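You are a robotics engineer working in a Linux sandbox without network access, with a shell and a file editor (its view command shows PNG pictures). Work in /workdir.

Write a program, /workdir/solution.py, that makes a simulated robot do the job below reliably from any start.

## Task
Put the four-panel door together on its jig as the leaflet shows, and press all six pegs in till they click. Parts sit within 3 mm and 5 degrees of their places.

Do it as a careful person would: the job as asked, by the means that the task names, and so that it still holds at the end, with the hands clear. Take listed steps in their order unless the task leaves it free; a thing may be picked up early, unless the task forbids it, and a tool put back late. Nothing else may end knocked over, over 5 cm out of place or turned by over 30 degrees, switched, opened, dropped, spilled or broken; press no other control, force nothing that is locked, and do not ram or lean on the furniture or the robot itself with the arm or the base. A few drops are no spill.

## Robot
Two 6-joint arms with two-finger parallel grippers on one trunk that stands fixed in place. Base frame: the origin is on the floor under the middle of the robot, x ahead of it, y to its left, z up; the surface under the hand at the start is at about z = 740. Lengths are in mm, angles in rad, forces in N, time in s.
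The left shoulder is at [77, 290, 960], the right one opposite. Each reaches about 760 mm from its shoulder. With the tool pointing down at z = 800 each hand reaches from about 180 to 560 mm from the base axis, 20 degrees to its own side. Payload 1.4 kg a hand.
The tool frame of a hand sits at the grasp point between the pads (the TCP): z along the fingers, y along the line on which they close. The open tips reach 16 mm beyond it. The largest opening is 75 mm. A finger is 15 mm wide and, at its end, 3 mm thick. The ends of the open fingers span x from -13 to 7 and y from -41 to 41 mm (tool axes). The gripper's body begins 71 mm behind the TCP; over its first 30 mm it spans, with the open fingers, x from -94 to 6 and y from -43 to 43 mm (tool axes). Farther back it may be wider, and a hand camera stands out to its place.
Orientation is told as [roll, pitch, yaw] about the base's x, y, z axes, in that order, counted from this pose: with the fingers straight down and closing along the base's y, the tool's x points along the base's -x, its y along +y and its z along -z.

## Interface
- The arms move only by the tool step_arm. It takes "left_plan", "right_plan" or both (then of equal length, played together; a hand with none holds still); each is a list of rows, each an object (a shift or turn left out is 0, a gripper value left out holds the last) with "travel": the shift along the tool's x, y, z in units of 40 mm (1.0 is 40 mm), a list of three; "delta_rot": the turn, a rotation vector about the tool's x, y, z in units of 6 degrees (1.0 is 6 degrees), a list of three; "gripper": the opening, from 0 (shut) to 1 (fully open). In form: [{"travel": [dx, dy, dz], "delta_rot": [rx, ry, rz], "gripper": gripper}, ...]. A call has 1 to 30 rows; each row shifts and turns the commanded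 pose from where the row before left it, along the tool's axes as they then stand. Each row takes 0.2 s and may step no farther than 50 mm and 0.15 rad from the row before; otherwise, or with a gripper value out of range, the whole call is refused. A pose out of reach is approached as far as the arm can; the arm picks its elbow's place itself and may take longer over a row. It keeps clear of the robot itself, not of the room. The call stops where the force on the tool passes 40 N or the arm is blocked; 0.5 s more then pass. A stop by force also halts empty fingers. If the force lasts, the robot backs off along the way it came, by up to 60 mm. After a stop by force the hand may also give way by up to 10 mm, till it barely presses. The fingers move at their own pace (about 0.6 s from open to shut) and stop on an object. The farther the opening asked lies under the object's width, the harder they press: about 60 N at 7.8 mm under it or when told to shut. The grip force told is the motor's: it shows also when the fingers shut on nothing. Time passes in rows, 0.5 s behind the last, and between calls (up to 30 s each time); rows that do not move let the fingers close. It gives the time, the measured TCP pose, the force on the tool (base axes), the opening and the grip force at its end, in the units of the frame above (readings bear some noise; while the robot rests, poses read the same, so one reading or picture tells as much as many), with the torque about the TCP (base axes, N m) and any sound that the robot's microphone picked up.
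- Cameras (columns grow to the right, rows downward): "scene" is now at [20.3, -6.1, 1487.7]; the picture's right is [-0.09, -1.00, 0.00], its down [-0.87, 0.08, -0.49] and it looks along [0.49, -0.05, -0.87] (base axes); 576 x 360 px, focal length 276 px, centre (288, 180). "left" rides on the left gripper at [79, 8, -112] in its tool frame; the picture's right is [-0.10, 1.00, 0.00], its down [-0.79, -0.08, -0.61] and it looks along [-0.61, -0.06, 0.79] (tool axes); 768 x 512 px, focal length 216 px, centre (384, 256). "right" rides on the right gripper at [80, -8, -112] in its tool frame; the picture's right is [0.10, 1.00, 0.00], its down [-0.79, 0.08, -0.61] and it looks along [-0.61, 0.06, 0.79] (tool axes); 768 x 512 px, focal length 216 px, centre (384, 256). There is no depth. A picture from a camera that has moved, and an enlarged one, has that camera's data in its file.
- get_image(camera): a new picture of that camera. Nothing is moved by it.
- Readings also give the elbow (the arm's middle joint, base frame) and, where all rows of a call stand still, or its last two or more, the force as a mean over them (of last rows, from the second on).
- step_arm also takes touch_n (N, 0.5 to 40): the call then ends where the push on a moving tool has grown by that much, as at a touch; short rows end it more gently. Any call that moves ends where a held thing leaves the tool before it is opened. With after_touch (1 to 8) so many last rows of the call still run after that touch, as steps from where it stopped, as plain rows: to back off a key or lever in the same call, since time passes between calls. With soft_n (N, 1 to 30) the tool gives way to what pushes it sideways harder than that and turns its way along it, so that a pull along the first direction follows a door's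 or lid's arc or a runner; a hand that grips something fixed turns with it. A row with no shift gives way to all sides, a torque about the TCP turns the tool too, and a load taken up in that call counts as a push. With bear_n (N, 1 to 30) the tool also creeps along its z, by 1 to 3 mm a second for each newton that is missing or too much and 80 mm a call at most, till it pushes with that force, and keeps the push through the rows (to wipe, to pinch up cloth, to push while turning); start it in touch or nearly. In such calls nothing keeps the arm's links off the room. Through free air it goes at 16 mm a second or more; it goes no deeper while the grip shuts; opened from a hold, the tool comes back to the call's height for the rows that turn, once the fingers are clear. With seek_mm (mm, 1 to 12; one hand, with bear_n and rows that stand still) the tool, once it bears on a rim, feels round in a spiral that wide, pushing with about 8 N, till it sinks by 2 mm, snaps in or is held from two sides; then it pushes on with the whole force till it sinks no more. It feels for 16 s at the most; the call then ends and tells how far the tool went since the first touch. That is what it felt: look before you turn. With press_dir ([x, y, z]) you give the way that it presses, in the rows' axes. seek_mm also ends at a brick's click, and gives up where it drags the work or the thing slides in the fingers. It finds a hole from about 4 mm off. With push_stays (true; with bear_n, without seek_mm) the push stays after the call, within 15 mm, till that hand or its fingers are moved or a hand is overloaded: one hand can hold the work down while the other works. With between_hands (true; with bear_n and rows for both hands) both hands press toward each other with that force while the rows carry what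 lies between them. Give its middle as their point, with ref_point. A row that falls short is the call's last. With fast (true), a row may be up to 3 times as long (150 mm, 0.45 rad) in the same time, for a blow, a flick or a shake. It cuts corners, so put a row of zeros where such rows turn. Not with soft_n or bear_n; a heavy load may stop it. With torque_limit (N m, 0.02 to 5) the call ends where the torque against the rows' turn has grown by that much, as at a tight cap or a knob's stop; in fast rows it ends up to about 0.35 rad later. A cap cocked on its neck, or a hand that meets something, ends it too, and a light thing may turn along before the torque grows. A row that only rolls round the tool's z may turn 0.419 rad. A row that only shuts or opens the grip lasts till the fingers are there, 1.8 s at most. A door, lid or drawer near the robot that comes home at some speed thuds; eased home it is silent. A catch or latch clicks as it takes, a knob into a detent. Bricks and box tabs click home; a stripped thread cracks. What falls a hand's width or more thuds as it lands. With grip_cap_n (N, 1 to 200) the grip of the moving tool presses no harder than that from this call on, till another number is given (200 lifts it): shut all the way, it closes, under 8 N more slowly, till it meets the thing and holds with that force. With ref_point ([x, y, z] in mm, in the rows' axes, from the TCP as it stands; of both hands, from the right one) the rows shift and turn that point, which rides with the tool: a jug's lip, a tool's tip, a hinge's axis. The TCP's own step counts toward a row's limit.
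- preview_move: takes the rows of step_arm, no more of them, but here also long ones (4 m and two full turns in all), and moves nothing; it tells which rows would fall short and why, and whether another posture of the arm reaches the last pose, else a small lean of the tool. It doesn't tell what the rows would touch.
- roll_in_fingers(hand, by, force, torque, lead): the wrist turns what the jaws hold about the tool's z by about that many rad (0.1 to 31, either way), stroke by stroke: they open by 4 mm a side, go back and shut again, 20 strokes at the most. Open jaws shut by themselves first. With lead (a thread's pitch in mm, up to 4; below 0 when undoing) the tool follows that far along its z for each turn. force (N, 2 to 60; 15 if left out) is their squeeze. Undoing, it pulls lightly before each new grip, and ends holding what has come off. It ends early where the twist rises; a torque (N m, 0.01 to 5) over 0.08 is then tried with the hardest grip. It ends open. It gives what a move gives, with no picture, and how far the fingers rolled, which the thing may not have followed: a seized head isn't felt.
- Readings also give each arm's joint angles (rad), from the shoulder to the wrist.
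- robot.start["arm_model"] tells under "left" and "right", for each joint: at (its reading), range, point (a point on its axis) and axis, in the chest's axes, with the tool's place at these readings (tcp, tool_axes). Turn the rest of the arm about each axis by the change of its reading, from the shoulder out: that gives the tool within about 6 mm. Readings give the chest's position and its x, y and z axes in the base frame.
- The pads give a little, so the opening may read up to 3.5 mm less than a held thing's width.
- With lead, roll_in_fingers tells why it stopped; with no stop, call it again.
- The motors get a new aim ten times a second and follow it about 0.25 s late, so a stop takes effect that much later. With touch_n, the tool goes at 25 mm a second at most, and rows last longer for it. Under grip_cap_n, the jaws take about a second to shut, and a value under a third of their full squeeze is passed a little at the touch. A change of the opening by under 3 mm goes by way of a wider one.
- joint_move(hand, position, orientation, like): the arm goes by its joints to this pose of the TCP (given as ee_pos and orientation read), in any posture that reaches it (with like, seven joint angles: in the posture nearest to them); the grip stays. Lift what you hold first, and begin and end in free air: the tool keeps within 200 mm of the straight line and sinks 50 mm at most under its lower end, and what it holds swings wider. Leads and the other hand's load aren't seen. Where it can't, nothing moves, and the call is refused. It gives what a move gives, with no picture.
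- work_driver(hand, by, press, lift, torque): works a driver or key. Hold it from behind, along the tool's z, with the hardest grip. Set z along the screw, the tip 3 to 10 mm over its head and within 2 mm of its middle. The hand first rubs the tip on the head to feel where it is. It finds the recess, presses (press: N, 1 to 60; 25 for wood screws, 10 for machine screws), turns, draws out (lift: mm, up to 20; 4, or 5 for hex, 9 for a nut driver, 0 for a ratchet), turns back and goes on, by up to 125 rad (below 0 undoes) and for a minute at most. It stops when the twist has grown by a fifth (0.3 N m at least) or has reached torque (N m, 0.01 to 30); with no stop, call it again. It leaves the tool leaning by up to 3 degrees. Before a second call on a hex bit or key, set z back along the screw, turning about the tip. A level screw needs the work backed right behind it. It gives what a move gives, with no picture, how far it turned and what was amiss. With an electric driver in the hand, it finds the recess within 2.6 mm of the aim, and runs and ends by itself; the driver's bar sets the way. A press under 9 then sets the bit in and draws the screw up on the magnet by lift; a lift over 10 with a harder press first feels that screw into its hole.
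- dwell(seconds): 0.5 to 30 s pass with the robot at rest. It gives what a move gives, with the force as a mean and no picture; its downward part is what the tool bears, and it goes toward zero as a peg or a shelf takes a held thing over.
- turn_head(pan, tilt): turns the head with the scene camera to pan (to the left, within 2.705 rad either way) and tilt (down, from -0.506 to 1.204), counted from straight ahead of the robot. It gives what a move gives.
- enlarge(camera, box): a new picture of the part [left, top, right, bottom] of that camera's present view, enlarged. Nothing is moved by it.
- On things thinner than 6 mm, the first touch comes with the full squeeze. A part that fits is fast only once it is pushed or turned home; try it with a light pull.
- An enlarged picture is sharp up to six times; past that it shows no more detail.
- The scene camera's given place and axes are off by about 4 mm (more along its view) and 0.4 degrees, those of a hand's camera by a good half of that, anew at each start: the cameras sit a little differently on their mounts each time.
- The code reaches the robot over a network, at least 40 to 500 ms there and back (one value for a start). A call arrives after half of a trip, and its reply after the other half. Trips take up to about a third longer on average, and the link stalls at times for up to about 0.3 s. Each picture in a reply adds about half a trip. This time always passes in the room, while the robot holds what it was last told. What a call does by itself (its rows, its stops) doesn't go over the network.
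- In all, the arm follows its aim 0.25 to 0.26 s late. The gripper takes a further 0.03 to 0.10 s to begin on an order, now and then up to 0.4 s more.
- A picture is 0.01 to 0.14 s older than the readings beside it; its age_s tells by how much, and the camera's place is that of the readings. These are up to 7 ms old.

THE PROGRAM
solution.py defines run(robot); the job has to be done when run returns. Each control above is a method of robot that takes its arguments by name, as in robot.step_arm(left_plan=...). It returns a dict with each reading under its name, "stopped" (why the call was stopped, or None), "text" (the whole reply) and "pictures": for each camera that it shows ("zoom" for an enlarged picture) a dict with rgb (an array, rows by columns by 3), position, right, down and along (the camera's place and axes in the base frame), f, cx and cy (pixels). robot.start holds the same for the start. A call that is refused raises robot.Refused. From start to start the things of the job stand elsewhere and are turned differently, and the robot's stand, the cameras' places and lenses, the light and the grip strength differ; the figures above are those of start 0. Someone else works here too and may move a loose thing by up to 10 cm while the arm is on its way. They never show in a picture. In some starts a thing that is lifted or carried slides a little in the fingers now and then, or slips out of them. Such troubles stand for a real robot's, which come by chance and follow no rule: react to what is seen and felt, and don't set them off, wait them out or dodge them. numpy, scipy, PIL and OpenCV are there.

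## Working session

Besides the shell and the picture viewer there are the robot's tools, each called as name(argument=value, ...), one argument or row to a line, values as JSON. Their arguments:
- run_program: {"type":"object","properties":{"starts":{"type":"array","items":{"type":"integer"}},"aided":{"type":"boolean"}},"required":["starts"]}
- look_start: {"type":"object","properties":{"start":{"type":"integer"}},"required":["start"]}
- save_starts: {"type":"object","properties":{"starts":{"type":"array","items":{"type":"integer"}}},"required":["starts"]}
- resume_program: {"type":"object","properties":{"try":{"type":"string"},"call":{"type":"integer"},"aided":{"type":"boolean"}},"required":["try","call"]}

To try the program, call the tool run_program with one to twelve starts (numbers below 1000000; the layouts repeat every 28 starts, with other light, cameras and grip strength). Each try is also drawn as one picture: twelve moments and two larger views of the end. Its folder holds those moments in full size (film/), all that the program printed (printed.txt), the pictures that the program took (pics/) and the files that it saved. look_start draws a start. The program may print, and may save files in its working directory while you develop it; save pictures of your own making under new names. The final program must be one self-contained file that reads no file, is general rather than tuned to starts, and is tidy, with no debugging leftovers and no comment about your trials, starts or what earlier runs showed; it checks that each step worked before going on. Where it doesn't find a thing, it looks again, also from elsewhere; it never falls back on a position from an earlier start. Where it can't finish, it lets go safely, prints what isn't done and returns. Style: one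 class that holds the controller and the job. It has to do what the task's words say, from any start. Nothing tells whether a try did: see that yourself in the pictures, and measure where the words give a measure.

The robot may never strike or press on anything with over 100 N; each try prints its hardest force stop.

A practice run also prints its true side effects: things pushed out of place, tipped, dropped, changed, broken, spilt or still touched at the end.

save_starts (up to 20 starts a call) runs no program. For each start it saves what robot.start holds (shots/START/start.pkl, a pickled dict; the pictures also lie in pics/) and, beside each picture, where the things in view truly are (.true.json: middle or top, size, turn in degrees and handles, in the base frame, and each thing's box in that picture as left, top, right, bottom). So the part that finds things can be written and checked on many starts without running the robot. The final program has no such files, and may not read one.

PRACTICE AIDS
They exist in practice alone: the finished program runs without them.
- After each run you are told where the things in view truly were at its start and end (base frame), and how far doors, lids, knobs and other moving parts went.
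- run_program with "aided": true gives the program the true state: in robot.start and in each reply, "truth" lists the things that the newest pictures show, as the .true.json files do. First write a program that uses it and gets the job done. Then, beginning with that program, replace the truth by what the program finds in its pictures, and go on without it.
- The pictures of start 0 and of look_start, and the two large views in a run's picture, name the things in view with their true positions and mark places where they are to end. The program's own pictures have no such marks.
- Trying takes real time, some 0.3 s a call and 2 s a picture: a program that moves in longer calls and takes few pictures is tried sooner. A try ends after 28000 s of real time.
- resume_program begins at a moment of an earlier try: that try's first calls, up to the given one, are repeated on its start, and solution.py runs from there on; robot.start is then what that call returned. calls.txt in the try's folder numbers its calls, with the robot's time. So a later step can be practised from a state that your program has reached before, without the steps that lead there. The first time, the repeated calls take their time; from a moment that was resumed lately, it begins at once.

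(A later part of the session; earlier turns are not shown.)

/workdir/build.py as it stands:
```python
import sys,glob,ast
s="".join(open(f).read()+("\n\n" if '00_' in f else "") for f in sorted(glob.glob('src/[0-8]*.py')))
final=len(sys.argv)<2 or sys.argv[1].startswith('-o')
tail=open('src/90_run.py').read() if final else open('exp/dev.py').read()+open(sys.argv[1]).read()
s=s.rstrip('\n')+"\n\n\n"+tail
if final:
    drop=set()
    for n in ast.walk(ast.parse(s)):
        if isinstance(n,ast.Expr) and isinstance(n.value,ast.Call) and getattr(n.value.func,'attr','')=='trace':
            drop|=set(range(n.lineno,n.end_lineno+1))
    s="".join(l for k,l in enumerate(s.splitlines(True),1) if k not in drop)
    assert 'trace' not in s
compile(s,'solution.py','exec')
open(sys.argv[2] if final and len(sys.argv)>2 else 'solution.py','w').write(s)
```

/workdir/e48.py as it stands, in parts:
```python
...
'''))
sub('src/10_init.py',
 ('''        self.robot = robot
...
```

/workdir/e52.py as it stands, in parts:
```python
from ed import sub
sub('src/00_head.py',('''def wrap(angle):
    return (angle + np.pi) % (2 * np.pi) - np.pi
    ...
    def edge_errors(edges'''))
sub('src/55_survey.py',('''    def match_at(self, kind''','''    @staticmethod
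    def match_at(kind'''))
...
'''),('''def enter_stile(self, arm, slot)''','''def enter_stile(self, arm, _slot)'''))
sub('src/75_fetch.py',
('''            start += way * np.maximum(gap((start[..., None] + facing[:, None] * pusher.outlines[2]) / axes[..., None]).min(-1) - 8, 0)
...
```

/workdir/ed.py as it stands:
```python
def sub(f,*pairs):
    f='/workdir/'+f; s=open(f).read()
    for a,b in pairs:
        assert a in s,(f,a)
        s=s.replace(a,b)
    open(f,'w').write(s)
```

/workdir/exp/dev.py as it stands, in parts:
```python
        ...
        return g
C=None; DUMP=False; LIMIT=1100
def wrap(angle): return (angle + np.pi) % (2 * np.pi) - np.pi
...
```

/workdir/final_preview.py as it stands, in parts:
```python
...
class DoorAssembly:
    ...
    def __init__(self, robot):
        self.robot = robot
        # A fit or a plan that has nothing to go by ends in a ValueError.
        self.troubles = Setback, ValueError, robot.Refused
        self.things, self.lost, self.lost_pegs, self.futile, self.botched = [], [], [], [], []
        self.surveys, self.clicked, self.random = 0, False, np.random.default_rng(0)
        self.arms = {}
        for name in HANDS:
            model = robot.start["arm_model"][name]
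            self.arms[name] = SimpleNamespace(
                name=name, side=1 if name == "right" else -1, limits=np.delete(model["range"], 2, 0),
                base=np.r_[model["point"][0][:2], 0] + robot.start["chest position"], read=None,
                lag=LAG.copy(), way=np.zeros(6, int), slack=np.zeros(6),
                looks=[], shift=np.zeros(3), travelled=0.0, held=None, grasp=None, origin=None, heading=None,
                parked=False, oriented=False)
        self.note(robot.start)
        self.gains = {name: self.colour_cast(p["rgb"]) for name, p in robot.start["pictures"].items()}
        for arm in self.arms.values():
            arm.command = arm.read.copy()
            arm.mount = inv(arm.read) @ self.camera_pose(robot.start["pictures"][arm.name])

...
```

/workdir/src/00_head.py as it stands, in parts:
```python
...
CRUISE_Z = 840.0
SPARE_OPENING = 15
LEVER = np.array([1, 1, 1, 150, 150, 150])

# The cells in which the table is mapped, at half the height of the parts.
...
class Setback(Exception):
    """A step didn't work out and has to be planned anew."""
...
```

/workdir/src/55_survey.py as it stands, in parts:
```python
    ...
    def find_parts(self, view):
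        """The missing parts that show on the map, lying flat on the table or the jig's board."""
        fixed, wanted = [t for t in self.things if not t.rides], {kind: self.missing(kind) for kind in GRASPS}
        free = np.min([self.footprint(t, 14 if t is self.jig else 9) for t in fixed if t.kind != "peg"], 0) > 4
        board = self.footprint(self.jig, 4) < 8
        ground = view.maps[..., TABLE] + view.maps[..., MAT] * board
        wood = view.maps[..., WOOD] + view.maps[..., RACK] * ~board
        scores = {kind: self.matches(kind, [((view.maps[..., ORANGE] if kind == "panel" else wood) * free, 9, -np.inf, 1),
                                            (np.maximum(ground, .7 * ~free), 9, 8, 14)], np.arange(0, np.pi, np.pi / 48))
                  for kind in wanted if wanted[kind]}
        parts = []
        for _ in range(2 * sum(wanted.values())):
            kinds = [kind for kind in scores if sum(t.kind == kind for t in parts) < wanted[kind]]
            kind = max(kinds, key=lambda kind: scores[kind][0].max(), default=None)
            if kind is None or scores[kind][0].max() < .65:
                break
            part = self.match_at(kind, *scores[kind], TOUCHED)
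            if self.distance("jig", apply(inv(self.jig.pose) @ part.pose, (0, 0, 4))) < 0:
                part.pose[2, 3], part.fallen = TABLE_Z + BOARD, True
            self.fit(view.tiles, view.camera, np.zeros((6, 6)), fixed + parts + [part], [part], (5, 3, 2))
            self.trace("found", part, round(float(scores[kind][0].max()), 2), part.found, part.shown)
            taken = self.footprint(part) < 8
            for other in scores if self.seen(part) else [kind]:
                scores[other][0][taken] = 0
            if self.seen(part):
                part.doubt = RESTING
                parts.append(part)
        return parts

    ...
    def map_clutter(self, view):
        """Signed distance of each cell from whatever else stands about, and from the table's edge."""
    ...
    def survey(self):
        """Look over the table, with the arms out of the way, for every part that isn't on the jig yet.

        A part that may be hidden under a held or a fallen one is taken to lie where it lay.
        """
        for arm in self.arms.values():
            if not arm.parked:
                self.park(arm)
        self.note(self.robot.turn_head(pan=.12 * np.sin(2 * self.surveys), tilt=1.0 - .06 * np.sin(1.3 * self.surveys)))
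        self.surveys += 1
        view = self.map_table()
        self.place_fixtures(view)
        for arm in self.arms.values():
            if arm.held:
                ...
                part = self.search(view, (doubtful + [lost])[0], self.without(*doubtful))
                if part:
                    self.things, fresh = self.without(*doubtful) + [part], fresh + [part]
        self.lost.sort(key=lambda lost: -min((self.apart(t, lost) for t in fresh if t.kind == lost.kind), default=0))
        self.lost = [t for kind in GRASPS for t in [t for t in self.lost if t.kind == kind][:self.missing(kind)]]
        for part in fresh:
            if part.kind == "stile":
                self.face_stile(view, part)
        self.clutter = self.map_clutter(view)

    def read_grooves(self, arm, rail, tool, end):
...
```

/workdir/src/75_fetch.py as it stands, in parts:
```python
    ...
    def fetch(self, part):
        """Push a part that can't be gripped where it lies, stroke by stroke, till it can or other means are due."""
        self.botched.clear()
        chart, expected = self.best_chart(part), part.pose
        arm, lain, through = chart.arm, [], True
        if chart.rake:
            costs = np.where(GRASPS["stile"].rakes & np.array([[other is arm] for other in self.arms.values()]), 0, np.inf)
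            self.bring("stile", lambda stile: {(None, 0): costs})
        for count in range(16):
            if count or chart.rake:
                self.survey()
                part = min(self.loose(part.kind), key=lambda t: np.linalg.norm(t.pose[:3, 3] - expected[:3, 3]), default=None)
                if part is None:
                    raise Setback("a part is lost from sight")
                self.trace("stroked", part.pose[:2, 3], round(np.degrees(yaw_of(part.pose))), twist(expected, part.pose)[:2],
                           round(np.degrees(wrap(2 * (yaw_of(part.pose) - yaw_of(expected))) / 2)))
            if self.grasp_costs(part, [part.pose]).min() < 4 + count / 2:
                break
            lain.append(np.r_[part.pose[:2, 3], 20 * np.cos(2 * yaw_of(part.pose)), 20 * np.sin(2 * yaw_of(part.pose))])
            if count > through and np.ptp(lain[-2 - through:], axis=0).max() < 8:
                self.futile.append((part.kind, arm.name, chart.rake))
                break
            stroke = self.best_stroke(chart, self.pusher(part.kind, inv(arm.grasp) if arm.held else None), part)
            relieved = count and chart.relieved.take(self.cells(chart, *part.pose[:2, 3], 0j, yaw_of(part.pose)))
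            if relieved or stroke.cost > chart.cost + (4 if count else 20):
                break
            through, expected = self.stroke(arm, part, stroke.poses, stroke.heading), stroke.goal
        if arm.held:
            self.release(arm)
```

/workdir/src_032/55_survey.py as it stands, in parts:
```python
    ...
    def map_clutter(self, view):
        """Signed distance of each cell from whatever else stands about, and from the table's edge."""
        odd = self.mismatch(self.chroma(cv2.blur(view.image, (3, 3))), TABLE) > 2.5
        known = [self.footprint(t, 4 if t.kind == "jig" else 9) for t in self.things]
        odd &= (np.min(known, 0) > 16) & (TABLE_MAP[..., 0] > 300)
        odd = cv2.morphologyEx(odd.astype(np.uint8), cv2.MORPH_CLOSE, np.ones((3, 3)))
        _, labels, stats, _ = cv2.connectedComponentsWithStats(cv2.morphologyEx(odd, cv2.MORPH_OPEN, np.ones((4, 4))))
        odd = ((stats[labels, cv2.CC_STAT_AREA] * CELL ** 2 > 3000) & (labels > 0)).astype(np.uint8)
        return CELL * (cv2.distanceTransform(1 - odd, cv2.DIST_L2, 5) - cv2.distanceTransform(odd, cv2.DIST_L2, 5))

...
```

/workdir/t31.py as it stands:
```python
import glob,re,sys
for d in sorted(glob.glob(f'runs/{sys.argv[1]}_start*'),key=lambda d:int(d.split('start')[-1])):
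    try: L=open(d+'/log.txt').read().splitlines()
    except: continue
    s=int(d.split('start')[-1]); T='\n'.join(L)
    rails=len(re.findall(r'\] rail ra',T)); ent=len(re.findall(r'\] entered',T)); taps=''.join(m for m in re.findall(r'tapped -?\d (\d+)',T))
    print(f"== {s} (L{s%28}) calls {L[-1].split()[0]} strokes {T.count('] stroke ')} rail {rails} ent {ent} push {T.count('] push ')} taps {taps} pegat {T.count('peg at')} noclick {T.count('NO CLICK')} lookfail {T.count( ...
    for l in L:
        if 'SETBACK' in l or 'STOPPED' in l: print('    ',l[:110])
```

View /workdir/o.png

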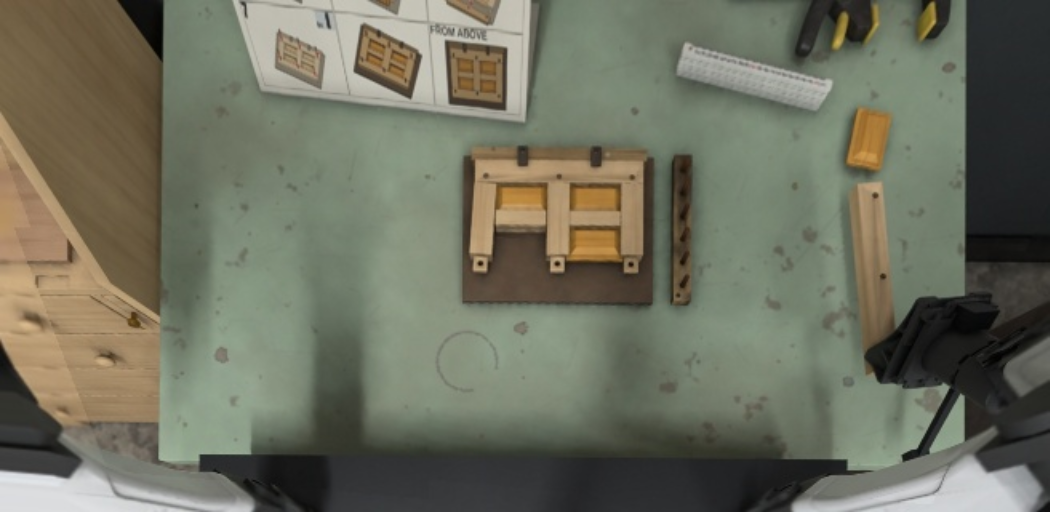

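```bash
cd /workdir && cat > e53.py <<'E'
from ed import sub
sub('src/55_survey.py',('''        self.clutter = self.map_clutter(view)
''','''        if not any(arm.held for arm in self.arms.values()):
            self.clutter = self.map_clutter(view)
'''),
('''for t in self.things if not t.rides]
        odd &=''','''for t in self.things]
        odd &='''),
('''        A part that may be hidden under a held or a fallen one is taken to lie where it lay.
''','''        A part that may be hidden under a held or a fallen one is taken to lie where it lay.
        The clutter is mapped with empty hands only, since what they hold would count as such.
'''))
sub('src/10_init.py',('''self.surveys, self.clicked, self.random = 0, False,''','''self.surveys, self.fetches, self.clicked, self.random = 0, 0, False,'''))
sub('src/75_fetch.py',('''        self.botched.clear()
''','''        if self.fetches > MOST_FETCHES:
            raise Setback("the %s can't be brought within reach" % part.kind)
        self.botched.clear()
'''),
('''        for count in range(16):
''','''        for count in range(16):
            self.fetches += 1
'''))
sub('src/00_head.py',('''SPARE_OPENING = 15
''','''SPARE_OPENING = 15
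MOST_FETCHES = 120
'''))
E
python3 e53.py && python3 build.py -o final_preview.py && python3 lint.py final_preview.py && sed -i 's/LIMIT=1100/LIMIT=1150/' exp/dev.py && python3 build.py exp/full.py && python3 t31.py 050 | cut -c1-200
```

```text
unused method __init__
unused func run
__init__ no doc
enter_stile unused {'_slot'}
long [] lines 2194
== 1074 (L10) calls [801] strokes 2 rail 4 ent 6 push 13 taps 010 pegat 10 noclick 1 lookfail 1 slid 2
     [60] STOPPED stopped in row 8 (left hand): the held thing left the tool; the commanded pose is now the measure
     [60] SETBACK the rail slipped out of the left hand
     [473] STOPPED stopped in row 2 (left hand): the arm was blocked (hand on something outside); the commanded pos
     [493] SETBACK the peg slipped out of the left hand
     [632] SETBACK the peg slipped out of the right hand
== 2000 (L12) calls [504] strokes 0 rail 3 ent 6 push 9 taps 0100 pegat 6 noclick 0 lookfail 0 slid 0
== 2001 (L13) calls [1300] strokes 68 rail 3 ent 5 push 6 taps  pegat 0 noclick 0 lookfail 48 slid 0
== 2002 (L14) calls [701] strokes 6 rail 3 ent 6 push 14 taps 00 pegat 8 noclick 0 lookfail 0 slid 0
== 2003 (L15) calls [552] strokes 2 rail 3 ent 6 push 11 taps 000 pegat 6 noclick 0 lookfail 2 slid 0
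     [60] SETBACK the rail isn't where it was
== 2004 (L16) calls [571] strokes 5 rail 3 ent 7 push 10 taps 0100 pegat 6 noclick 0 lookfail 0 slid 0
== 2005 (L17) calls [572] strokes 5 rail 3 ent 7 push 10 taps 00 pegat 6 noclick 0 lookfail 0 slid 0
== 2006 (L18) calls [547] strokes 0 rail 3 ent 6 push 9 taps 012012 pegat 10 noclick 0 lookfail 0 slid 0
== 2007 (L19) calls [738] strokes 20 rail 3 ent 7 push 12 taps 001 pegat 6 noclick 0 lookfail 0 slid 1
     [182] STOPPED stopped in row 9 (right hand): the held thing left the tool; the commanded pose is now the measu
     [182] SETBACK the panel slipped out of the right hand
== 2008 (L20) calls [603] strokes 4 rail 3 ent 6 push 9 taps 000 pegat 6 noclick 0 lookfail 0 slid 0
     [42] STOPPED stopped in row 11 (left hand): the held thing left the tool; the commanded pose is now the measur
     [42] SETBACK the rail slipped out of the left hand
     [237] STOPPED stopped in row 15 (right hand): the held thing left the tool; the commanded pose is now the meas
     [237] SETBACK the muntin slipped out of the right hand
     [345] STOPPED stopped in row 9 (right hand): the held thing left the tool; the commanded pose is now the measu
     [345] SETBACK the panel slipped out of the right hand
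== 2009 (L21) calls [511] strokes 2 rail 3 ent 6 push 10 taps 00120 pegat 6 noclick 0 lookfail 0 slid 0
== 2010 (L22) calls [493] strokes 0 rail 3 ent 6 push 9 taps 000 pegat 6 noclick 0 lookfail 0 slid 0
     [220] SETBACK the panel isn't where it was
```

run_program(
  starts=[2029,2027,2030,2023,2015,2016,2017,2019,2021,2011,2012,2013],
)

```text
start 2029: the program ran to its end; ended at 1152 s after 618 calls; force stops 0; side effects: none; picture: runs/051_start2029/film.png
truly, at the start (base frame, mm): end rail middle [504.0, 212.0, 749.0], turned 90.0 degrees; lock rail middle [416.0, 345.0, 749.0], turned 161.0 degrees; end rail middle [580.0, 278.0, 749.0], turned -100.0 degrees; short muntin middle [322.0, -140.0, 749.0], turned 26.0 degrees; raised panel middle [584.0, -365.0, 749.0], turned 85.0 degrees; raised panel middle [721.0, -553.0, 749.0], turned 14.0 degrees; short muntin middle [299.0, -250.0, 749.0], turned -144.0 degrees; raised panel middle [461.0, -507.0, 749.0], turned 59.0 degrees; raised panel middle [575.0, -472.0, 749.0], turned 17.0 degrees; loose door stile middle [535.0, 146.0, 749.0], turned 174.0 degrees; walnut peg middle [456.0, -244.0, 761.0], turned -90.0 degrees; walnut peg middle [492.0, -244.0, 761.0], turned -90.0 degrees; walnut peg middle [528.0, -244.0, 761.0], turned -90.0 degrees; walnut peg middle [564.0, -244.0, 761.0], turned -90.0 degrees; walnut peg middle [600.0, -244.0, 761.0], turned -90.0 degrees; walnut peg middle [636.0, -244.0, 761.0], turned -90.0 degrees
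truly, at the end (base frame, mm): end rail middle [550.0, -162.0, 758.0], turned 90.0 degrees; lock rail middle [550.0, -50.0, 758.0], turned 90.0 degrees; end rail middle [550.0, 62.0, 758.0], turned -90.0 degrees; short muntin middle [551.0, -106.0, 758.0], turned 90.0 degrees; raised panel middle [519.0, -105.0, 758.0], turned 90.0 degrees; raised panel middle [518.0, 7.0, 758.0], turned -90.0 degrees; short muntin middle [551.0, 6.0, 758.0], turned -90.0 degrees; raised panel middle [584.0, -106.0, 758.0], turned -90.0 degrees; raised panel middle [584.0, 6.0, 758.0], turned 90.0 degrees; loose door stile middle [478.0, -50.0, 758.0], turned -90.0 degrees; walnut peg middle [485.0, -162.0, 769.0], turned -81.0 degrees; walnut peg middle [485.0, -50.0, 769.0], turned -68.0 degrees; walnut peg middle [615.0, 62.0, 769.0], turned -66.0 degrees; walnut peg middle [484.0, 62.0, 769.0], turned -57.0 degrees; walnut peg middle [615.0, -162.0, 769.0], turned -83.0 degrees; walnut peg middle [615.0, -50.0, 769.0], turned -73.0 degrees
Setback: the muntin isn't where it was
Setback: the panel lies beyond reach
The door is together and pegged.

start 2027: the program ran to its end; ended at 2297 s after 1067 calls; force stops 0; side effects: none; picture: runs/051_start2027/film.png
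truly, at the start (base frame, mm): end rail middle [581.0, 312.0, 749.0], turned -94.0 degrees; lock rail middle [406.0, 501.0, 749.0], turned 61.0 degrees; end rail middle [697.0, 386.0, 749.0], turned -180.0 degrees; short muntin middle [394.0, -241.0, 749.0], turned 43.0 degrees; raised panel middle [506.0, -244.0, 749.0], turned -14.0 degrees; raised panel middle [750.0, -45.0, 749.0], turned -122.0 degrees; short muntin middle [542.0, -343.0, 749.0], turned -168.0 degrees; raised panel middle [322.0, -370.0, 749.0], turned 160.0 degrees; raised panel middle [663.0, -333.0, 749.0], turned -70.0 degrees; loose door stile middle [540.0, 242.0, 749.0], turned -177.0 degrees; walnut peg middle [456.0, -144.0, 761.0], turned -90.0 degrees; walnut peg middle [492.0, -144.0, 761.0], turned -90.0 degrees; walnut peg middle [528.0, -144.0, 761.0], turned -90.0 degrees; walnut peg middle [564.0, -144.0, 761.0], turned -90.0 degrees; walnut peg middle [600.0, -144.0, 761.0], turned -90.0 degrees; walnut peg middle [636.0, -144.0, 761.0], turned -90.0 degrees
truly, at the end (base frame, mm): end rail middle [550.0, 162.0, 758.0], turned -90.0 degrees; lock rail middle [550.0, 50.0, 758.0], turned 90.0 degrees; end rail middle [551.0, -62.0, 758.0], turned 90.0 degrees; short muntin middle [551.0, -6.0, 758.0], turned 90.0 degrees; raised panel middle [584.0, 106.0, 758.0], turned 90.0 degrees; raised panel middle [518.0, 106.0, 758.0], turned 90.0 degrees; short muntin middle [551.0, 106.0, 758.0], turned -90.0 degrees; raised panel middle [584.0, -6.0, 758.0], turned -90.0 degrees; raised panel middle [519.0, -6.0, 758.0], turned 90.0 degrees; loose door stile middle [478.0, 50.0, 758.0], turned -90.0 degrees; walnut peg middle [615.0, 162.0, 769.0], turned -56.0 degrees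; walnut peg middle [615.0, 50.0, 769.0], turned -68.0 degrees; walnut peg middle [485.0, -62.0, 769.0], turned -79.0 degrees; walnut peg middle [485.0, 50.0, 769.0], turned -67.0 degrees; walnut peg middle [485.0, 162.0, 769.0], turned -57.0 degrees; walnut peg middle [615.0, -62.0, 769.0], turned -77.0 degrees
Setback: the panel can't be gripped the right way
The door is together and pegged.

start 2030: the program ran to its end; ended at 1307 s after 668 calls; force stops 0; side effects: none; picture: runs/051_start2030/film.png
truly, at the start (base frame, mm): end rail middle [559.0, 260.0, 749.0], turned -97.0 degrees; lock rail middle [457.0, 414.0, 749.0], turned -38.0 degrees; end rail middle [619.0, 353.0, 749.0], turned -97.0 degrees; short muntin middle [327.0, -14.0, 749.0], turned 166.0 degrees; raised panel middle [361.0, -210.0, 749.0], turned 159.0 degrees; raised panel middle [734.0, -41.0, 749.0], turned -80.0 degrees; short muntin middle [537.0, -289.0, 749.0], turned -75.0 degrees; raised panel middle [593.0, -407.0, 749.0], turned 61.0 degrees; raised panel middle [449.0, -444.0, 749.0], turned -137.0 degrees; loose door stile middle [555.0, 192.0, 749.0], turned 177.0 degrees; walnut peg middle [456.0, -194.0, 761.0], turned -90.0 degrees; walnut peg middle [492.0, -194.0, 761.0], turned -90.0 degrees; walnut peg middle [528.0, -194.0, 761.0], turned -90.0 degrees; walnut peg middle [564.0, -194.0, 761.0], turned -90.0 degrees; walnut peg middle [600.0, -194.0, 761.0], turned -90.0 degrees; door jig middle [547.0, 0.0, 756.0], turned -90.0 degrees
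truly, at the end (base frame, mm): end rail middle [550.0, 111.0, 758.0], turned -90.0 degrees; lock rail middle [550.0, -1.0, 758.0], turned -90.0 degrees; end rail middle [550.0, -113.0, 758.0], turned 90.0 degrees; short muntin middle [551.0, 55.0, 758.0], turned 90.0 degrees; raised panel middle [584.0, -57.0, 758.0], turned -90.0 degrees; raised panel middle [518.0, 55.0, 758.0], turned -89.0 degrees; short muntin middle [551.0, -57.0, 758.0], turned 90.0 degrees; raised panel middle [518.0, -57.0, 758.0], turned 90.0 degrees; raised panel middle [584.0, 56.0, 758.0], turned -90.0 degrees; loose door stile middle [478.0, -1.0, 758.0], turned -90.0 degrees; walnut peg middle [615.0, 112.0, 769.0], turned -59.0 degrees; walnut peg middle [485.0, -113.0, 769.0], turned -80.0 degrees; walnut peg middle [485.0, -1.0, 769.0], turned -67.0 degrees; walnut peg middle [484.0, 111.0, 769.0], turned -57.0 degrees; walnut peg middle [615.0, -112.0, 769.0], turned -83.0 degrees; walnut peg middle [615.0, 0.0, 769.0], turned -73.0 degrees
The door is together and pegged.

start 2023: the program ran to its end; ended at 1012 s after 560 calls; force stops 0; side effects: none; picture: runs/051_start2023/film.png
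truly, at the start (base frame, mm): end rail middle [523.0, 260.0, 749.0], turned -88.0 degrees; lock rail middle [520.0, 461.0, 749.0], turned 98.0 degrees; end rail middle [461.0, 357.0, 749.0], turned 100.0 degrees; short muntin middle [431.0, -432.0, 749.0], turned 157.0 degrees; raised panel middle [232.0, -228.0, 749.0], turned 7.0 degrees; raised panel middle [319.0, -348.0, 749.0], turned -174.0 degrees; short muntin middle [680.0, -11.0, 749.0], turned 80.0 degrees; raised panel middle [452.0, -311.0, 749.0], turned 108.0 degrees; raised panel middle [586.0, -437.0, 749.0], turned -116.0 degrees; loose door stile middle [494.0, 192.0, 749.0], turned -177.0 degrees; walnut peg middle [406.0, -194.0, 761.0], turned -90.0 degrees; walnut peg middle [442.0, -194.0, 761.0], turned -90.0 degrees; walnut peg middle [478.0, -194.0, 761.0], turned -90.0 degrees; walnut peg middle [514.0, -194.0, 761.0], turned -90.0 degrees; walnut peg middle [550.0, -194.0, 761.0], turned -90.0 degrees; walnut peg middle [586.0, -194.0, 761.0], turned -90.0 degrees
truly, at the end (base frame, mm): end rail middle [500.0, 112.0, 758.0], turned -91.0 degrees; lock rail middle [500.0, 0.0, 758.0], turned 90.0 degrees; end rail middle [500.0, -112.0, 758.0], turned 89.0 degrees; short muntin middle [501.0, -55.0, 758.0], turned -90.0 degrees; raised panel middle [469.0, -55.0, 758.0], turned 90.0 degrees; raised panel middle [533.0, 57.0, 758.0], turned -90.0 degrees; short muntin middle [501.0, 57.0, 758.0], turned 90.0 degrees; raised panel middle [534.0, -56.0, 758.0], turned 90.0 degrees; raised panel middle [468.0, 57.0, 758.0], turned -90.0 degrees; loose door stile middle [428.0, 1.0, 758.0], turned -90.0 degrees; walnut peg middle [434.0, -111.0, 769.0], turned -81.0 degrees; walnut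 peg middle [435.0, 1.0, 769.0], turned -67.0 degrees; walnut peg middle [435.0, 113.0, 769.0], turned -58.0 degrees; walnut peg middle [565.0, -112.0, 769.0], turned -83.0 degrees; walnut peg middle [565.0, 0.0, 769.0], turned -73.0 degrees; walnut peg middle [565.0, 112.0, 769.0], turned -77.0 degrees
Setback: the panel isn't where it was
The door is together and pegged.

start 2015: the program ran to its end; ended at 1144 s after 737 calls; force stops 0; side effects: none; picture: runs/051_start2015/film.png
truly, at the start (base frame, mm): end rail middle [504.0, 170.0, 749.0], turned -92.0 degrees; lock rail middle [457.0, 103.0, 749.0], turned -87.0 degrees; end rail middle [400.0, 410.0, 749.0], turned -118.0 degrees; short muntin middle [332.0, -399.0, 749.0], turned 88.0 degrees; raised panel middle [529.0, -370.0, 749.0], turned 12.0 degrees; raised panel middle [613.0, -484.0, 749.0], turned 155.0 degrees; short muntin middle [757.0, -223.0, 749.0], turned -111.0 degrees; raised panel middle [388.0, -564.0, 749.0], turned 122.0 degrees; raised panel middle [558.0, -628.0, 749.0], turned -133.0 degrees; loose door stile middle [383.0, 265.0, 749.0], turned -20.0 degrees; walnut peg middle [406.0, -294.0, 761.0], turned -90.0 degrees; walnut peg middle [442.0, -294.0, 761.0], turned -90.0 degrees; walnut peg middle [478.0, -294.0, 761.0], turned -90.0 degrees; walnut peg middle [514.0, -294.0, 761.0], turned -90.0 degrees; walnut peg middle [550.0, -294.0, 761.0], turned -90.0 degrees; walnut peg middle [586.0, -294.0, 761.0], turned -90.0 degrees
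truly, at the end (base frame, mm): end rail middle [500.0, 12.0, 758.0], turned -90.0 degrees; lock rail middle [500.0, -100.0, 758.0], turned -90.0 degrees; end rail middle [500.0, -212.0, 758.0], turned 90.0 degrees; short muntin middle [501.0, -44.0, 758.0], turned -90.0 degrees; raised panel middle [534.0, -156.0, 758.0], turned 90.0 degrees; raised panel middle [468.0, -44.0, 758.0], turned -90.0 degrees; short muntin middle [501.0, -156.0, 758.0], turned 90.0 degrees; raised panel middle [534.0, -44.0, 758.0], turned -90.0 degrees; raised panel middle [469.0, -156.0, 758.0], turned -90.0 degrees; loose door stile middle [428.0, -101.0, 758.0], turned -90.0 degrees; walnut peg middle [434.0, -213.0, 769.0], turned -78.0 degrees; walnut peg middle [435.0, -101.0, 769.0], turned -64.0 degrees; walnut peg middle [435.0, 11.0, 769.0], turned -52.0 degrees; walnut peg middle [565.0, -212.0, 769.0], turned -81.0 degrees; walnut peg middle [565.0, -100.0, 769.0], turned -69.0 degrees; walnut peg middle [565.0, 12.0, 769.0], turned -73.0 degrees
truly, parts that move: right pull-out support slides from 0 (shut) to 260 (open) mm: 0 at the start, 0 to 0 on the way, 0 at the end
The door is together and pegged.

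start 2016: the program ran to its end; ended at 1111 s after 582 calls; force stops 0; side effects: none; picture: runs/051_start2016/film.png
truly, at the start (base frame, mm): end rail middle [548.0, 275.0, 749.0], turned -92.0 degrees; lock rail middle [536.0, 481.0, 749.0], turned 36.0 degrees; end rail middle [492.0, 341.0, 749.0], turned -97.0 degrees; short muntin middle [692.0, -32.0, 749.0], turned 122.0 degrees; raised panel middle [233.0, -219.0, 749.0], turned 17.0 degrees; raised panel middle [598.0, -354.0, 749.0], turned -12.0 degrees; short muntin middle [457.0, -273.0, 749.0], turned -28.0 degrees; raised panel middle [303.0, -329.0, 749.0], turned 56.0 degrees; raised panel middle [614.0, -509.0, 749.0], turned 23.0 degrees; loose door stile middle [511.0, 199.0, 749.0], turned 180.0 degrees; walnut peg middle [406.0, -194.0, 761.0], turned -90.0 degrees; walnut peg middle [442.0, -194.0, 761.0], turned -90.0 degrees; walnut peg middle [478.0, -194.0, 761.0], turned -90.0 degrees; walnut peg middle [514.0, -194.0, 761.0], turned -90.0 degrees; door jig middle [497.0, 0.0, 756.0], turned -90.0 degrees
truly, at the end (base frame, mm): end rail middle [500.0, -112.0, 758.0], turned 90.0 degrees; lock rail middle [500.0, 0.0, 758.0], turned 90.0 degrees; end rail middle [500.0, 112.0, 758.0], turned -90.0 degrees; short muntin middle [501.0, 56.0, 758.0], turned -90.0 degrees; raised panel middle [468.0, -56.0, 758.0], turned 90.0 degrees; raised panel middle [534.0, 56.0, 758.0], turned 90.0 degrees; short muntin middle [501.0, -56.0, 758.0], turned 90.0 degrees; raised panel middle [533.0, -56.0, 758.0], turned 90.0 degrees; raised panel middle [468.0, 56.0, 758.0], turned 90.0 degrees; loose door stile middle [427.0, 0.0, 758.0], turned -90.0 degrees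; walnut peg middle [434.0, -112.0, 769.0], turned -80.0 degrees; walnut peg middle [434.0, 0.0, 769.0], turned -67.0 degrees; walnut peg middle [435.0, 112.0, 769.0], turned -57.0 degrees; walnut peg middle [565.0, -112.0, 769.0], turned -83.0 degrees; walnut peg middle [565.0, 0.0, 769.0], turned -72.0 degrees; walnut peg middle [565.0, 112.0, 769.0], turned -76.0 degrees
The door is together and pegged.

start 2017: the program ran to its end; ended at 1288 s after 708 calls; force stops 0; side effects: none; picture: runs/051_start2017/film.png
truly, at the start (base frame, mm): end rail middle [486.0, 219.0, 749.0], turned 81.0 degrees; lock rail middle [290.0, 337.0, 749.0], turned -123.0 degrees; end rail middle [568.0, 284.0, 749.0], turned 94.0 degrees; short muntin middle [422.0, -498.0, 749.0], turned -12.0 degrees; raised panel middle [502.0, -408.0, 749.0], turned -5.0 degrees; raised panel middle [622.0, -303.0, 749.0], turned 14.0 degrees; short muntin middle [671.0, -64.0, 749.0], turned 80.0 degrees; raised panel middle [353.0, -377.0, 749.0], turned -69.0 degrees; raised panel middle [656.0, -540.0, 749.0], turned 28.0 degrees; loose door stile middle [511.0, 149.0, 749.0], turned 180.0 degrees; walnut peg middle [406.0, -244.0, 761.0], turned -90.0 degrees; walnut peg middle [442.0, -244.0, 761.0], turned -90.0 degrees; walnut peg middle [478.0, -244.0, 761.0], turned -90.0 degrees; walnut peg middle [514.0, -244.0, 761.0], turned -90.0 degrees; walnut peg middle [550.0, -244.0, 761.0], turned -90.0 degrees; walnut peg middle [586.0, -244.0, 761.0], turned -90.0 degrees
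truly, at the end (base frame, mm): end rail middle [500.0, 62.0, 758.0], turned -90.0 degrees; lock rail middle [500.0, -51.0, 758.0], turned 90.0 degrees; end rail middle [500.0, -163.0, 758.0], turned 90.0 degrees; short muntin middle [501.0, -107.0, 758.0], turned 90.0 degrees; raised panel middle [534.0, -107.0, 758.0], turned 90.0 degrees; raised panel middle [469.0, 5.0, 758.0], turned 90.0 degrees; short muntin middle [501.0, 5.0, 758.0], turned 90.0 degrees; raised panel middle [534.0, 6.0, 758.0], turned 90.0 degrees; raised panel middle [468.0, -107.0, 758.0], turned 90.0 degrees; loose door stile middle [428.0, -50.0, 758.0], turned -90.0 degrees; walnut peg middle [436.0, -162.0, 769.0], turned -83.0 degrees; walnut peg middle [435.0, -50.0, 769.0], turned -68.0 degrees; walnut peg middle [435.0, 62.0, 769.0], turned -56.0 degrees; walnut peg middle [565.0, -162.0, 769.0], turned -82.0 degrees; walnut peg middle [565.0, -50.0, 769.0], turned -71.0 degrees; walnut peg middle [565.0, 62.0, 769.0], turned -64.0 degrees
Setback: the rail slipped out of the right hand
Setback: the muntin slipped out of the right hand
The door is together and pegged.

start 2019: the program ran to its end; ended at 1726 s after 841 calls; force stops 0; side effects: none; picture: runs/051_start2019/film.png
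truly, at the start (base frame, mm): end rail middle [583.0, 276.0, 749.0], turned -91.0 degrees; lock rail middle [383.0, 416.0, 749.0], turned -96.0 degrees; end rail middle [344.0, 340.0, 749.0], turned 90.0 degrees; short muntin middle [703.0, -68.0, 749.0], turned -67.0 degrees; raised panel middle [297.0, -326.0, 749.0], turned -112.0 degrees; raised panel middle [623.0, -256.0, 749.0], turned 178.0 degrees; short muntin middle [319.0, -160.0, 749.0], turned -107.0 degrees; raised panel middle [524.0, -379.0, 749.0], turned -109.0 degrees; raised panel middle [610.0, -498.0, 749.0], turned -169.0 degrees; loose door stile middle [404.0, 205.0, 749.0], turned 3.0 degrees; walnut peg middle [406.0, -194.0, 761.0], turned -90.0 degrees; walnut peg middle [442.0, -194.0, 761.0], turned -90.0 degrees; walnut peg middle [478.0, -194.0, 761.0], turned -90.0 degrees; walnut peg middle [514.0, -194.0, 761.0], turned -90.0 degrees; walnut peg middle [550.0, -194.0, 761.0], turned -90.0 degrees; walnut peg middle [586.0, -194.0, 761.0], turned -90.0 degrees
truly, at the end (base frame, mm): end rail middle [500.0, -113.0, 758.0], turned 90.0 degrees; lock rail middle [500.0, -1.0, 758.0], turned 90.0 degrees; end rail middle [500.0, 112.0, 758.0], turned -90.0 degrees; short muntin middle [501.0, 55.0, 758.0], turned 90.0 degrees; raised panel middle [533.0, -57.0, 758.0], turned -90.0 degrees; raised panel middle [469.0, 55.0, 758.0], turned -90.0 degrees; short muntin middle [500.0, -57.0, 758.0], turned -90.0 degrees; raised panel middle [534.0, 56.0, 758.0], turned -90.0 degrees; raised panel middle [468.0, -57.0, 758.0], turned -90.0 degrees; loose door stile middle [428.0, 0.0, 758.0], turned -90.0 degrees; walnut peg middle [565.0, 112.0, 769.0], turned -60.0 degrees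; walnut peg middle [435.0, -112.0, 769.0], turned -80.0 degrees; walnut peg middle [435.0, 0.0, 769.0], turned -66.0 degrees; walnut peg middle [435.0, 112.0, 769.0], turned -57.0 degrees; walnut peg middle [565.0, -112.0, 769.0], turned -83.0 degrees; walnut peg middle [565.0, 0.0, 769.0], turned -73.0 degrees
Setback: the rail slipped out of the left hand
Setback: the rail slipped out of the right hand
The door is together and pegged.

start 2021: the program ran to its end; ended at 1111 s after 674 calls; force stops 0; side effects: none; picture: runs/051_start2021/film.png
truly, at the start (base frame, mm): end rail middle [526.0, 265.0, 749.0], turned 97.0 degrees; lock rail middle [314.0, 350.0, 749.0], turned -14.0 degrees; end rail middle [516.0, 338.0, 749.0], turned -91.0 degrees; short muntin middle [507.0, -246.0, 749.0], turned -30.0 degrees; raised panel middle [489.0, -344.0, 749.0], turned 4.0 degrees; raised panel middle [274.0, -337.0, 749.0], turned -135.0 degrees; short muntin middle [293.0, -110.0, 749.0], turned -60.0 degrees; raised panel middle [523.0, -521.0, 749.0], turned -4.0 degrees; raised panel middle [738.0, -99.0, 749.0], turned 86.0 degrees; loose door stile middle [511.0, 199.0, 749.0], turned 180.0 degrees; walnut peg middle [406.0, -194.0, 761.0], turned -90.0 degrees; walnut peg middle [442.0, -194.0, 761.0], turned -90.0 degrees; walnut peg middle [478.0, -194.0, 761.0], turned -90.0 degrees; walnut peg middle [514.0, -194.0, 761.0], turned -90.0 degrees; walnut peg middle [550.0, -194.0, 761.0], turned -90.0 degrees; walnut peg middle [586.0, -194.0, 761.0], turned -90.0 degrees
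truly, at the end (base frame, mm): end rail middle [500.0, -113.0, 758.0], turned 90.0 degrees; lock rail middle [500.0, -1.0, 758.0], turned -90.0 degrees; end rail middle [500.0, 111.0, 758.0], turned -90.0 degrees; short muntin middle [501.0, -57.0, 758.0], turned 90.0 degrees; raised panel middle [534.0, -57.0, 758.0], turned 90.0 degrees; raised panel middle [469.0, -57.0, 758.0], turned -90.0 degrees; short muntin middle [501.0, 55.0, 758.0], turned -90.0 degrees; raised panel middle [534.0, 55.0, 758.0], turned 90.0 degrees; raised panel middle [469.0, 55.0, 758.0], turned 90.0 degrees; loose door stile middle [428.0, 0.0, 758.0], turned -90.0 degrees; walnut peg middle [565.0, 112.0, 769.0], turned -59.0 degrees; walnut peg middle [435.0, -112.0, 769.0], turned -79.0 degrees; walnut peg middle [435.0, 0.0, 769.0], turned -66.0 degrees; walnut peg middle [435.0, 112.0, 769.0], turned -56.0 degrees; walnut peg middle [565.0, -112.0, 769.0], turned -82.0 degrees; walnut peg middle [565.0, 0.0, 769.0], turned -73.0 degrees
Setback: the rail isn't where it was
The door is together and pegged.

start 2011: the program ran to its end; ended at 844 s after 541 calls; force stops 0; side effects: none; picture: runs/051_start2011/film.png
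truly, at the start (base frame, mm): end rail middle [557.0, 332.0, 749.0], turned 87.0 degrees; lock rail middle [343.0, 380.0, 749.0], turned -90.0 degrees; end rail middle [463.0, 493.0, 749.0], turned 63.0 degrees; short muntin middle [509.0, -337.0, 749.0], turned 107.0 degrees; raised panel middle [530.0, -499.0, 749.0], turned 178.0 degrees; raised panel middle [633.0, -280.0, 749.0], turned 66.0 degrees; short muntin middle [667.0, 44.0, 749.0], turned 122.0 degrees; raised panel middle [392.0, -475.0, 749.0], turned -144.0 degrees; raised panel middle [644.0, -448.0, 749.0], turned -95.0 degrees; loose door stile middle [496.0, 224.0, 749.0], turned -162.0 degrees; walnut peg middle [406.0, -194.0, 761.0], turned -90.0 degrees; walnut peg middle [442.0, -194.0, 761.0], turned -90.0 degrees; walnut peg middle [478.0, -194.0, 761.0], turned -90.0 degrees; walnut peg middle [514.0, -194.0, 761.0], turned -90.0 degrees; walnut peg middle [550.0, -194.0, 761.0], turned -90.0 degrees; door jig middle [497.0, 0.0, 756.0], turned -90.0 degrees
truly, at the end (base frame, mm): end rail middle [500.0, -112.0, 758.0], turned 90.0 degrees; lock rail middle [500.0, 0.0, 758.0], turned -90.0 degrees; end rail middle [500.0, 112.0, 758.0], turned -90.0 degrees; short muntin middle [501.0, -57.0, 758.0], turned -90.0 degrees; raised panel middle [534.0, -57.0, 758.0], turned -90.0 degrees; raised panel middle [468.0, 55.0, 758.0], turned 90.0 degrees; short muntin middle [501.0, 55.0, 758.0], turned 90.0 degrees; raised panel middle [534.0, 55.0, 758.0], turned -90.0 degrees; raised panel middle [468.0, -57.0, 758.0], turned 90.0 degrees; loose door stile middle [428.0, 0.0, 758.0], turned -90.0 degrees; walnut peg middle [435.0, -112.0, 769.0], turned -80.0 degrees; walnut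 peg middle [435.0, 0.0, 769.0], turned -68.0 degrees; walnut peg middle [435.0, 112.0, 769.0], turned -57.0 degrees; walnut peg middle [565.0, -112.0, 769.0], turned -83.0 degrees; walnut peg middle [565.0, 0.0, 769.0], turned -72.0 degrees; walnut peg middle [565.0, 112.0, 769.0], turned -76.0 degrees
Setback: the rail isn't where it was
The door is together and pegged.

start 2012: the program ran to its end; ended at 861 s after 503 calls; force stops 0; side effects: none; picture: runs/051_start2012/film.png
truly, at the start (base frame, mm): end rail middle [514.0, 267.0, 749.0], turned -89.0 degrees; lock rail middle [571.0, 459.0, 749.0], turned 157.0 degrees; end rail middle [570.0, 321.0, 749.0], turned -93.0 degrees; short muntin middle [436.0, -319.0, 749.0], turned 146.0 degrees; raised panel middle [332.0, -284.0, 749.0], turned -1.0 degrees; raised panel middle [562.0, -293.0, 749.0], turned 6.0 degrees; short muntin middle [424.0, -505.0, 749.0], turned -161.0 degrees; raised panel middle [322.0, -405.0, 749.0], turned 126.0 degrees; raised panel middle [562.0, -382.0, 749.0], turned 170.0 degrees; loose door stile middle [505.0, 199.0, 749.0], turned 179.0 degrees; walnut peg middle [406.0, -194.0, 761.0], turned -90.0 degrees; walnut peg middle [442.0, -194.0, 761.0], turned -90.0 degrees; walnut peg middle [478.0, -194.0, 761.0], turned -90.0 degrees; walnut peg middle [514.0, -194.0, 761.0], turned -90.0 degrees; walnut peg middle [550.0, -194.0, 761.0], turned -90.0 degrees; walnut peg middle [586.0, -194.0, 761.0], turned -90.0 degrees
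truly, at the end (base frame, mm): end rail middle [500.0, -113.0, 758.0], turned 90.0 degrees; lock rail middle [500.0, -1.0, 758.0], turned 90.0 degrees; end rail middle [500.0, 111.0, 758.0], turned -90.0 degrees; short muntin middle [501.0, -56.0, 758.0], turned -90.0 degrees; raised panel middle [468.0, 55.0, 758.0], turned 90.0 degrees; raised panel middle [534.0, -57.0, 758.0], turned 90.0 degrees; short muntin middle [501.0, 55.0, 758.0], turned -90.0 degrees; raised panel middle [469.0, -57.0, 758.0], turned -90.0 degrees; raised panel middle [533.0, 55.0, 758.0], turned -90.0 degrees; loose door stile middle [428.0, -1.0, 758.0], turned -90.0 degrees; walnut peg middle [435.0, -113.0, 769.0], turned -80.0 degrees; walnut peg middle [435.0, -1.0, 769.0], turned -67.0 degrees; walnut peg middle [435.0, 111.0, 769.0], turned -57.0 degrees; walnut peg middle [565.0, -112.0, 769.0], turned -83.0 degrees; walnut peg middle [565.0, 0.0, 769.0], turned -73.0 degrees; walnut peg middle [565.0, 112.0, 769.0], turned -76.0 degrees
The door is together and pegged.

start 2013: the program ran to its end; ended at 1007 s after 565 calls; force stops 0; side effects: none; picture: runs/051_start2013/film.png
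truly, at the start (base frame, mm): end rail middle [536.0, 253.0, 749.0], turned -89.0 degrees; lock rail middle [543.0, 458.0, 749.0], turned -165.0 degrees; end rail middle [368.0, 284.0, 749.0], turned -61.0 degrees; short muntin middle [619.0, -380.0, 749.0], turned 178.0 degrees; raised panel middle [275.0, -196.0, 749.0], turned -66.0 degrees; raised panel middle [529.0, -296.0, 749.0], turned 147.0 degrees; short muntin middle [637.0, -291.0, 749.0], turned 74.0 degrees; raised panel middle [433.0, -423.0, 749.0], turned -8.0 degrees; raised panel middle [609.0, -513.0, 749.0], turned -26.0 degrees; loose door stile middle [485.0, 183.0, 749.0], turned 180.0 degrees; walnut peg middle [406.0, -194.0, 761.0], turned -90.0 degrees; walnut peg middle [442.0, -194.0, 761.0], turned -90.0 degrees; walnut peg middle [478.0, -194.0, 761.0], turned -90.0 degrees; door jig middle [497.0, 0.0, 756.0], turned -90.0 degrees
truly, at the end (base frame, mm): end rail middle [500.0, 111.0, 758.0], turned -90.0 degrees; lock rail middle [500.0, -1.0, 758.0], turned 90.0 degrees; end rail middle [500.0, -113.0, 758.0], turned 90.0 degrees; short muntin middle [501.0, 55.0, 758.0], turned -90.0 degrees; raised panel middle [468.0, -57.0, 758.0], turned 90.0 degrees; raised panel middle [533.0, -56.0, 758.0], turned -90.0 degrees; short muntin middle [501.0, -56.0, 758.0], turned 90.0 degrees; raised panel middle [534.0, 56.0, 758.0], turned 90.0 degrees; raised panel middle [468.0, 55.0, 758.0], turned 90.0 degrees; loose door stile middle [428.0, -1.0, 758.0], turned -90.0 degrees; walnut peg middle [435.0, -113.0, 769.0], turned -80.0 degrees; walnut peg middle [435.0, -1.0, 769.0], turned -67.0 degrees; walnut peg middle [435.0, 111.0, 769.0], turned -57.0 degrees; walnut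 peg middle [565.0, -112.0, 769.0], turned -83.0 degrees; walnut peg middle [565.0, 0.0, 769.0], turned -72.0 degrees; walnut peg middle [565.0, 112.0, 769.0], turned -76.0 degrees
The door is together and pegged.
```

```bash
cd /workdir && cp -r src src_051 && python3 t31.py 051 | cut -c1-150 && python3 build.py && python3 lint.py solution.py && grep -n -i -E "trace|open\(|pickle|truth|debug|trial|TODO|start [0-9]|layout|print\(" solution.py | cut -c1-140; grep -n -E "^class |^def run" solution.py; tail -22 solution.py; python3 -c "import solution"; cp solution.py final_052.py
```

```text
== 2011 (L23) calls [540] strokes 2 rail 3 ent 6 push 9 taps 010 pegat 6 noclick 0 lookfail 1 slid 0
     [32] SETBACK the rail isn't where it was
== 2012 (L24) calls [502] strokes 0 rail 3 ent 6 push 9 taps 0123400 pegat 6 noclick 0 lookfail 0 slid 0
== 2013 (L25) calls [564] strokes 2 rail 3 ent 6 push 11 taps 010 pegat 6 noclick 0 lookfail 0 slid 1
== 2015 (L27) calls [736] strokes 17 rail 3 ent 6 push 11 taps 00 pegat 12 noclick 2 lookfail 0 slid 0
     [534] STOPPED stopped in row 2 (right hand): the arm was blocked; the commanded pose is now the measured one
     [583] STOPPED stopped in row 2 (right hand): the arm was blocked; the commanded pose is now the measured one
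== 2016 (L0) calls [581] strokes 5 rail 3 ent 7 push 11 taps 000 pegat 6 noclick 0 lookfail 0 slid 1
== 2017 (L1) calls [707] strokes 7 rail 3 ent 6 push 10 taps 00 pegat 7 noclick 0 lookfail 2 slid 1
     [140] STOPPED stopped in row 10 (right hand): the held thing left the tool; the commanded pose is now the meas
     [140] SETBACK the rail slipped out of the right hand
     [240] STOPPED stopped in row 19 (right hand): the held thing left the tool; the commanded pose is now the meas
     [240] SETBACK the muntin slipped out of the right hand
== 2019 (L3) calls [840] strokes 10 rail 3 ent 6 push 17 taps 010 pegat 8 noclick 0 lookfail 0 slid 1
     [50] STOPPED stopped in row 13 (left hand): the held thing left the tool; the commanded pose is now the measur
     [50] SETBACK the rail slipped out of the left hand
     [163] STOPPED stopped in row 8 (right hand): the held thing left the tool; the commanded pose is now the measu
     [163] SETBACK the rail slipped out of the right hand
== 2021 (L5) calls [673] strokes 8 rail 3 ent 6 push 16 taps 0100 pegat 6 noclick 0 lookfail 0 slid 0
     [34] SETBACK the rail isn't where it was
== 2023 (L7) calls [559] strokes 6 rail 3 ent 6 push 12 taps 000 pegat 6 noclick 0 lookfail 0 slid 0
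     [120] SETBACK the panel isn't where it was
     [438] STOPPED stopped in row 3 (right hand): the arm was blocked; the commanded pose is now the measured one
== 2027 (L11) calls [1066] strokes 90 rail 3 ent 6 push 9 taps 00 pegat 6 noclick 0 lookfail 1 slid 0
     [682] SETBACK the panel can't be gripped the right way
== 2029 (L13) calls [617] strokes 6 rail 3 ent 6 push 9 taps 010 pegat 6 noclick 0 lookfail 1 slid 0
     [193] SETBACK the muntin isn't where it was
     [370] SETBACK the panel lies beyond reach
     [490] STOPPED stopped in row 3 (right hand): the arm was blocked; the commanded pose is now the measured one
== 2030 (L14) calls [667] strokes 5 rail 3 ent 6 push 11 taps 000 pegat 8 noclick 0 lookfail 0 slid 0
unused method __init__
unused func run
__init__ no doc
enter_stile unused {'_slot'}
long [] lines 2194
900:    def footprint(self, t, level=9):
963:        outside = self.footprint(jig, 4) > 6
975:        free = np.min([self.footprint(t, 14 if t is self.jig else 9) for t in fixed if t.kind != "peg"], 0) > 4
976:        board = self.footprint(self.jig, 4) < 8
992:            taken = self.footprint(part) < 8
1014:        known = [self.footprint(t, 4 if t.kind == "jig" else 9) for t in self.things]
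1344:    def lay_open(self, part):
1365:                    self.lay_open(handy[0])
2113:                print("Setback:", reason)
2135:            self.lay_open(max(parts, key=lambda t: t.pose[2, 3]))
2181:            print("The door is together and pegged.")
2184:            print("Stopped: %s. Not in place: %s." % (reason, left or "none"))
2190:                    print("The %s hand isn't clear: %s." % (arm.name, reason))
82:class Setback(Exception):
256:class DoorAssembly:
2193:def run(robot):
            for t in self.things:
                t.placed = None if t.kind == "peg" else t.placed
        raise Setback("a peg keeps coming loose")

    def run(self):
        """Do the job, or tell what is left of it, and clear the hands."""
        try:
            self.assemble()
            print("The door is together and pegged.")
        except self.troubles as reason:
            left = ", ".join(place[0] for place in self.empty(SLOTS + HOLES))
            print("Stopped: %s. Not in place: %s." % (reason, left or "none"))
        for arm in self.arms.values():
            for step in [self.release] * bool(arm.held) + [self.park] * (not arm.parked):
                try:
                    step(arm)
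                except self.troubles as reason:
                    print("The %s hand isn't clear: %s." % (arm.name, reason))


def run(robot):
    DoorAssembly(robot).run()
```

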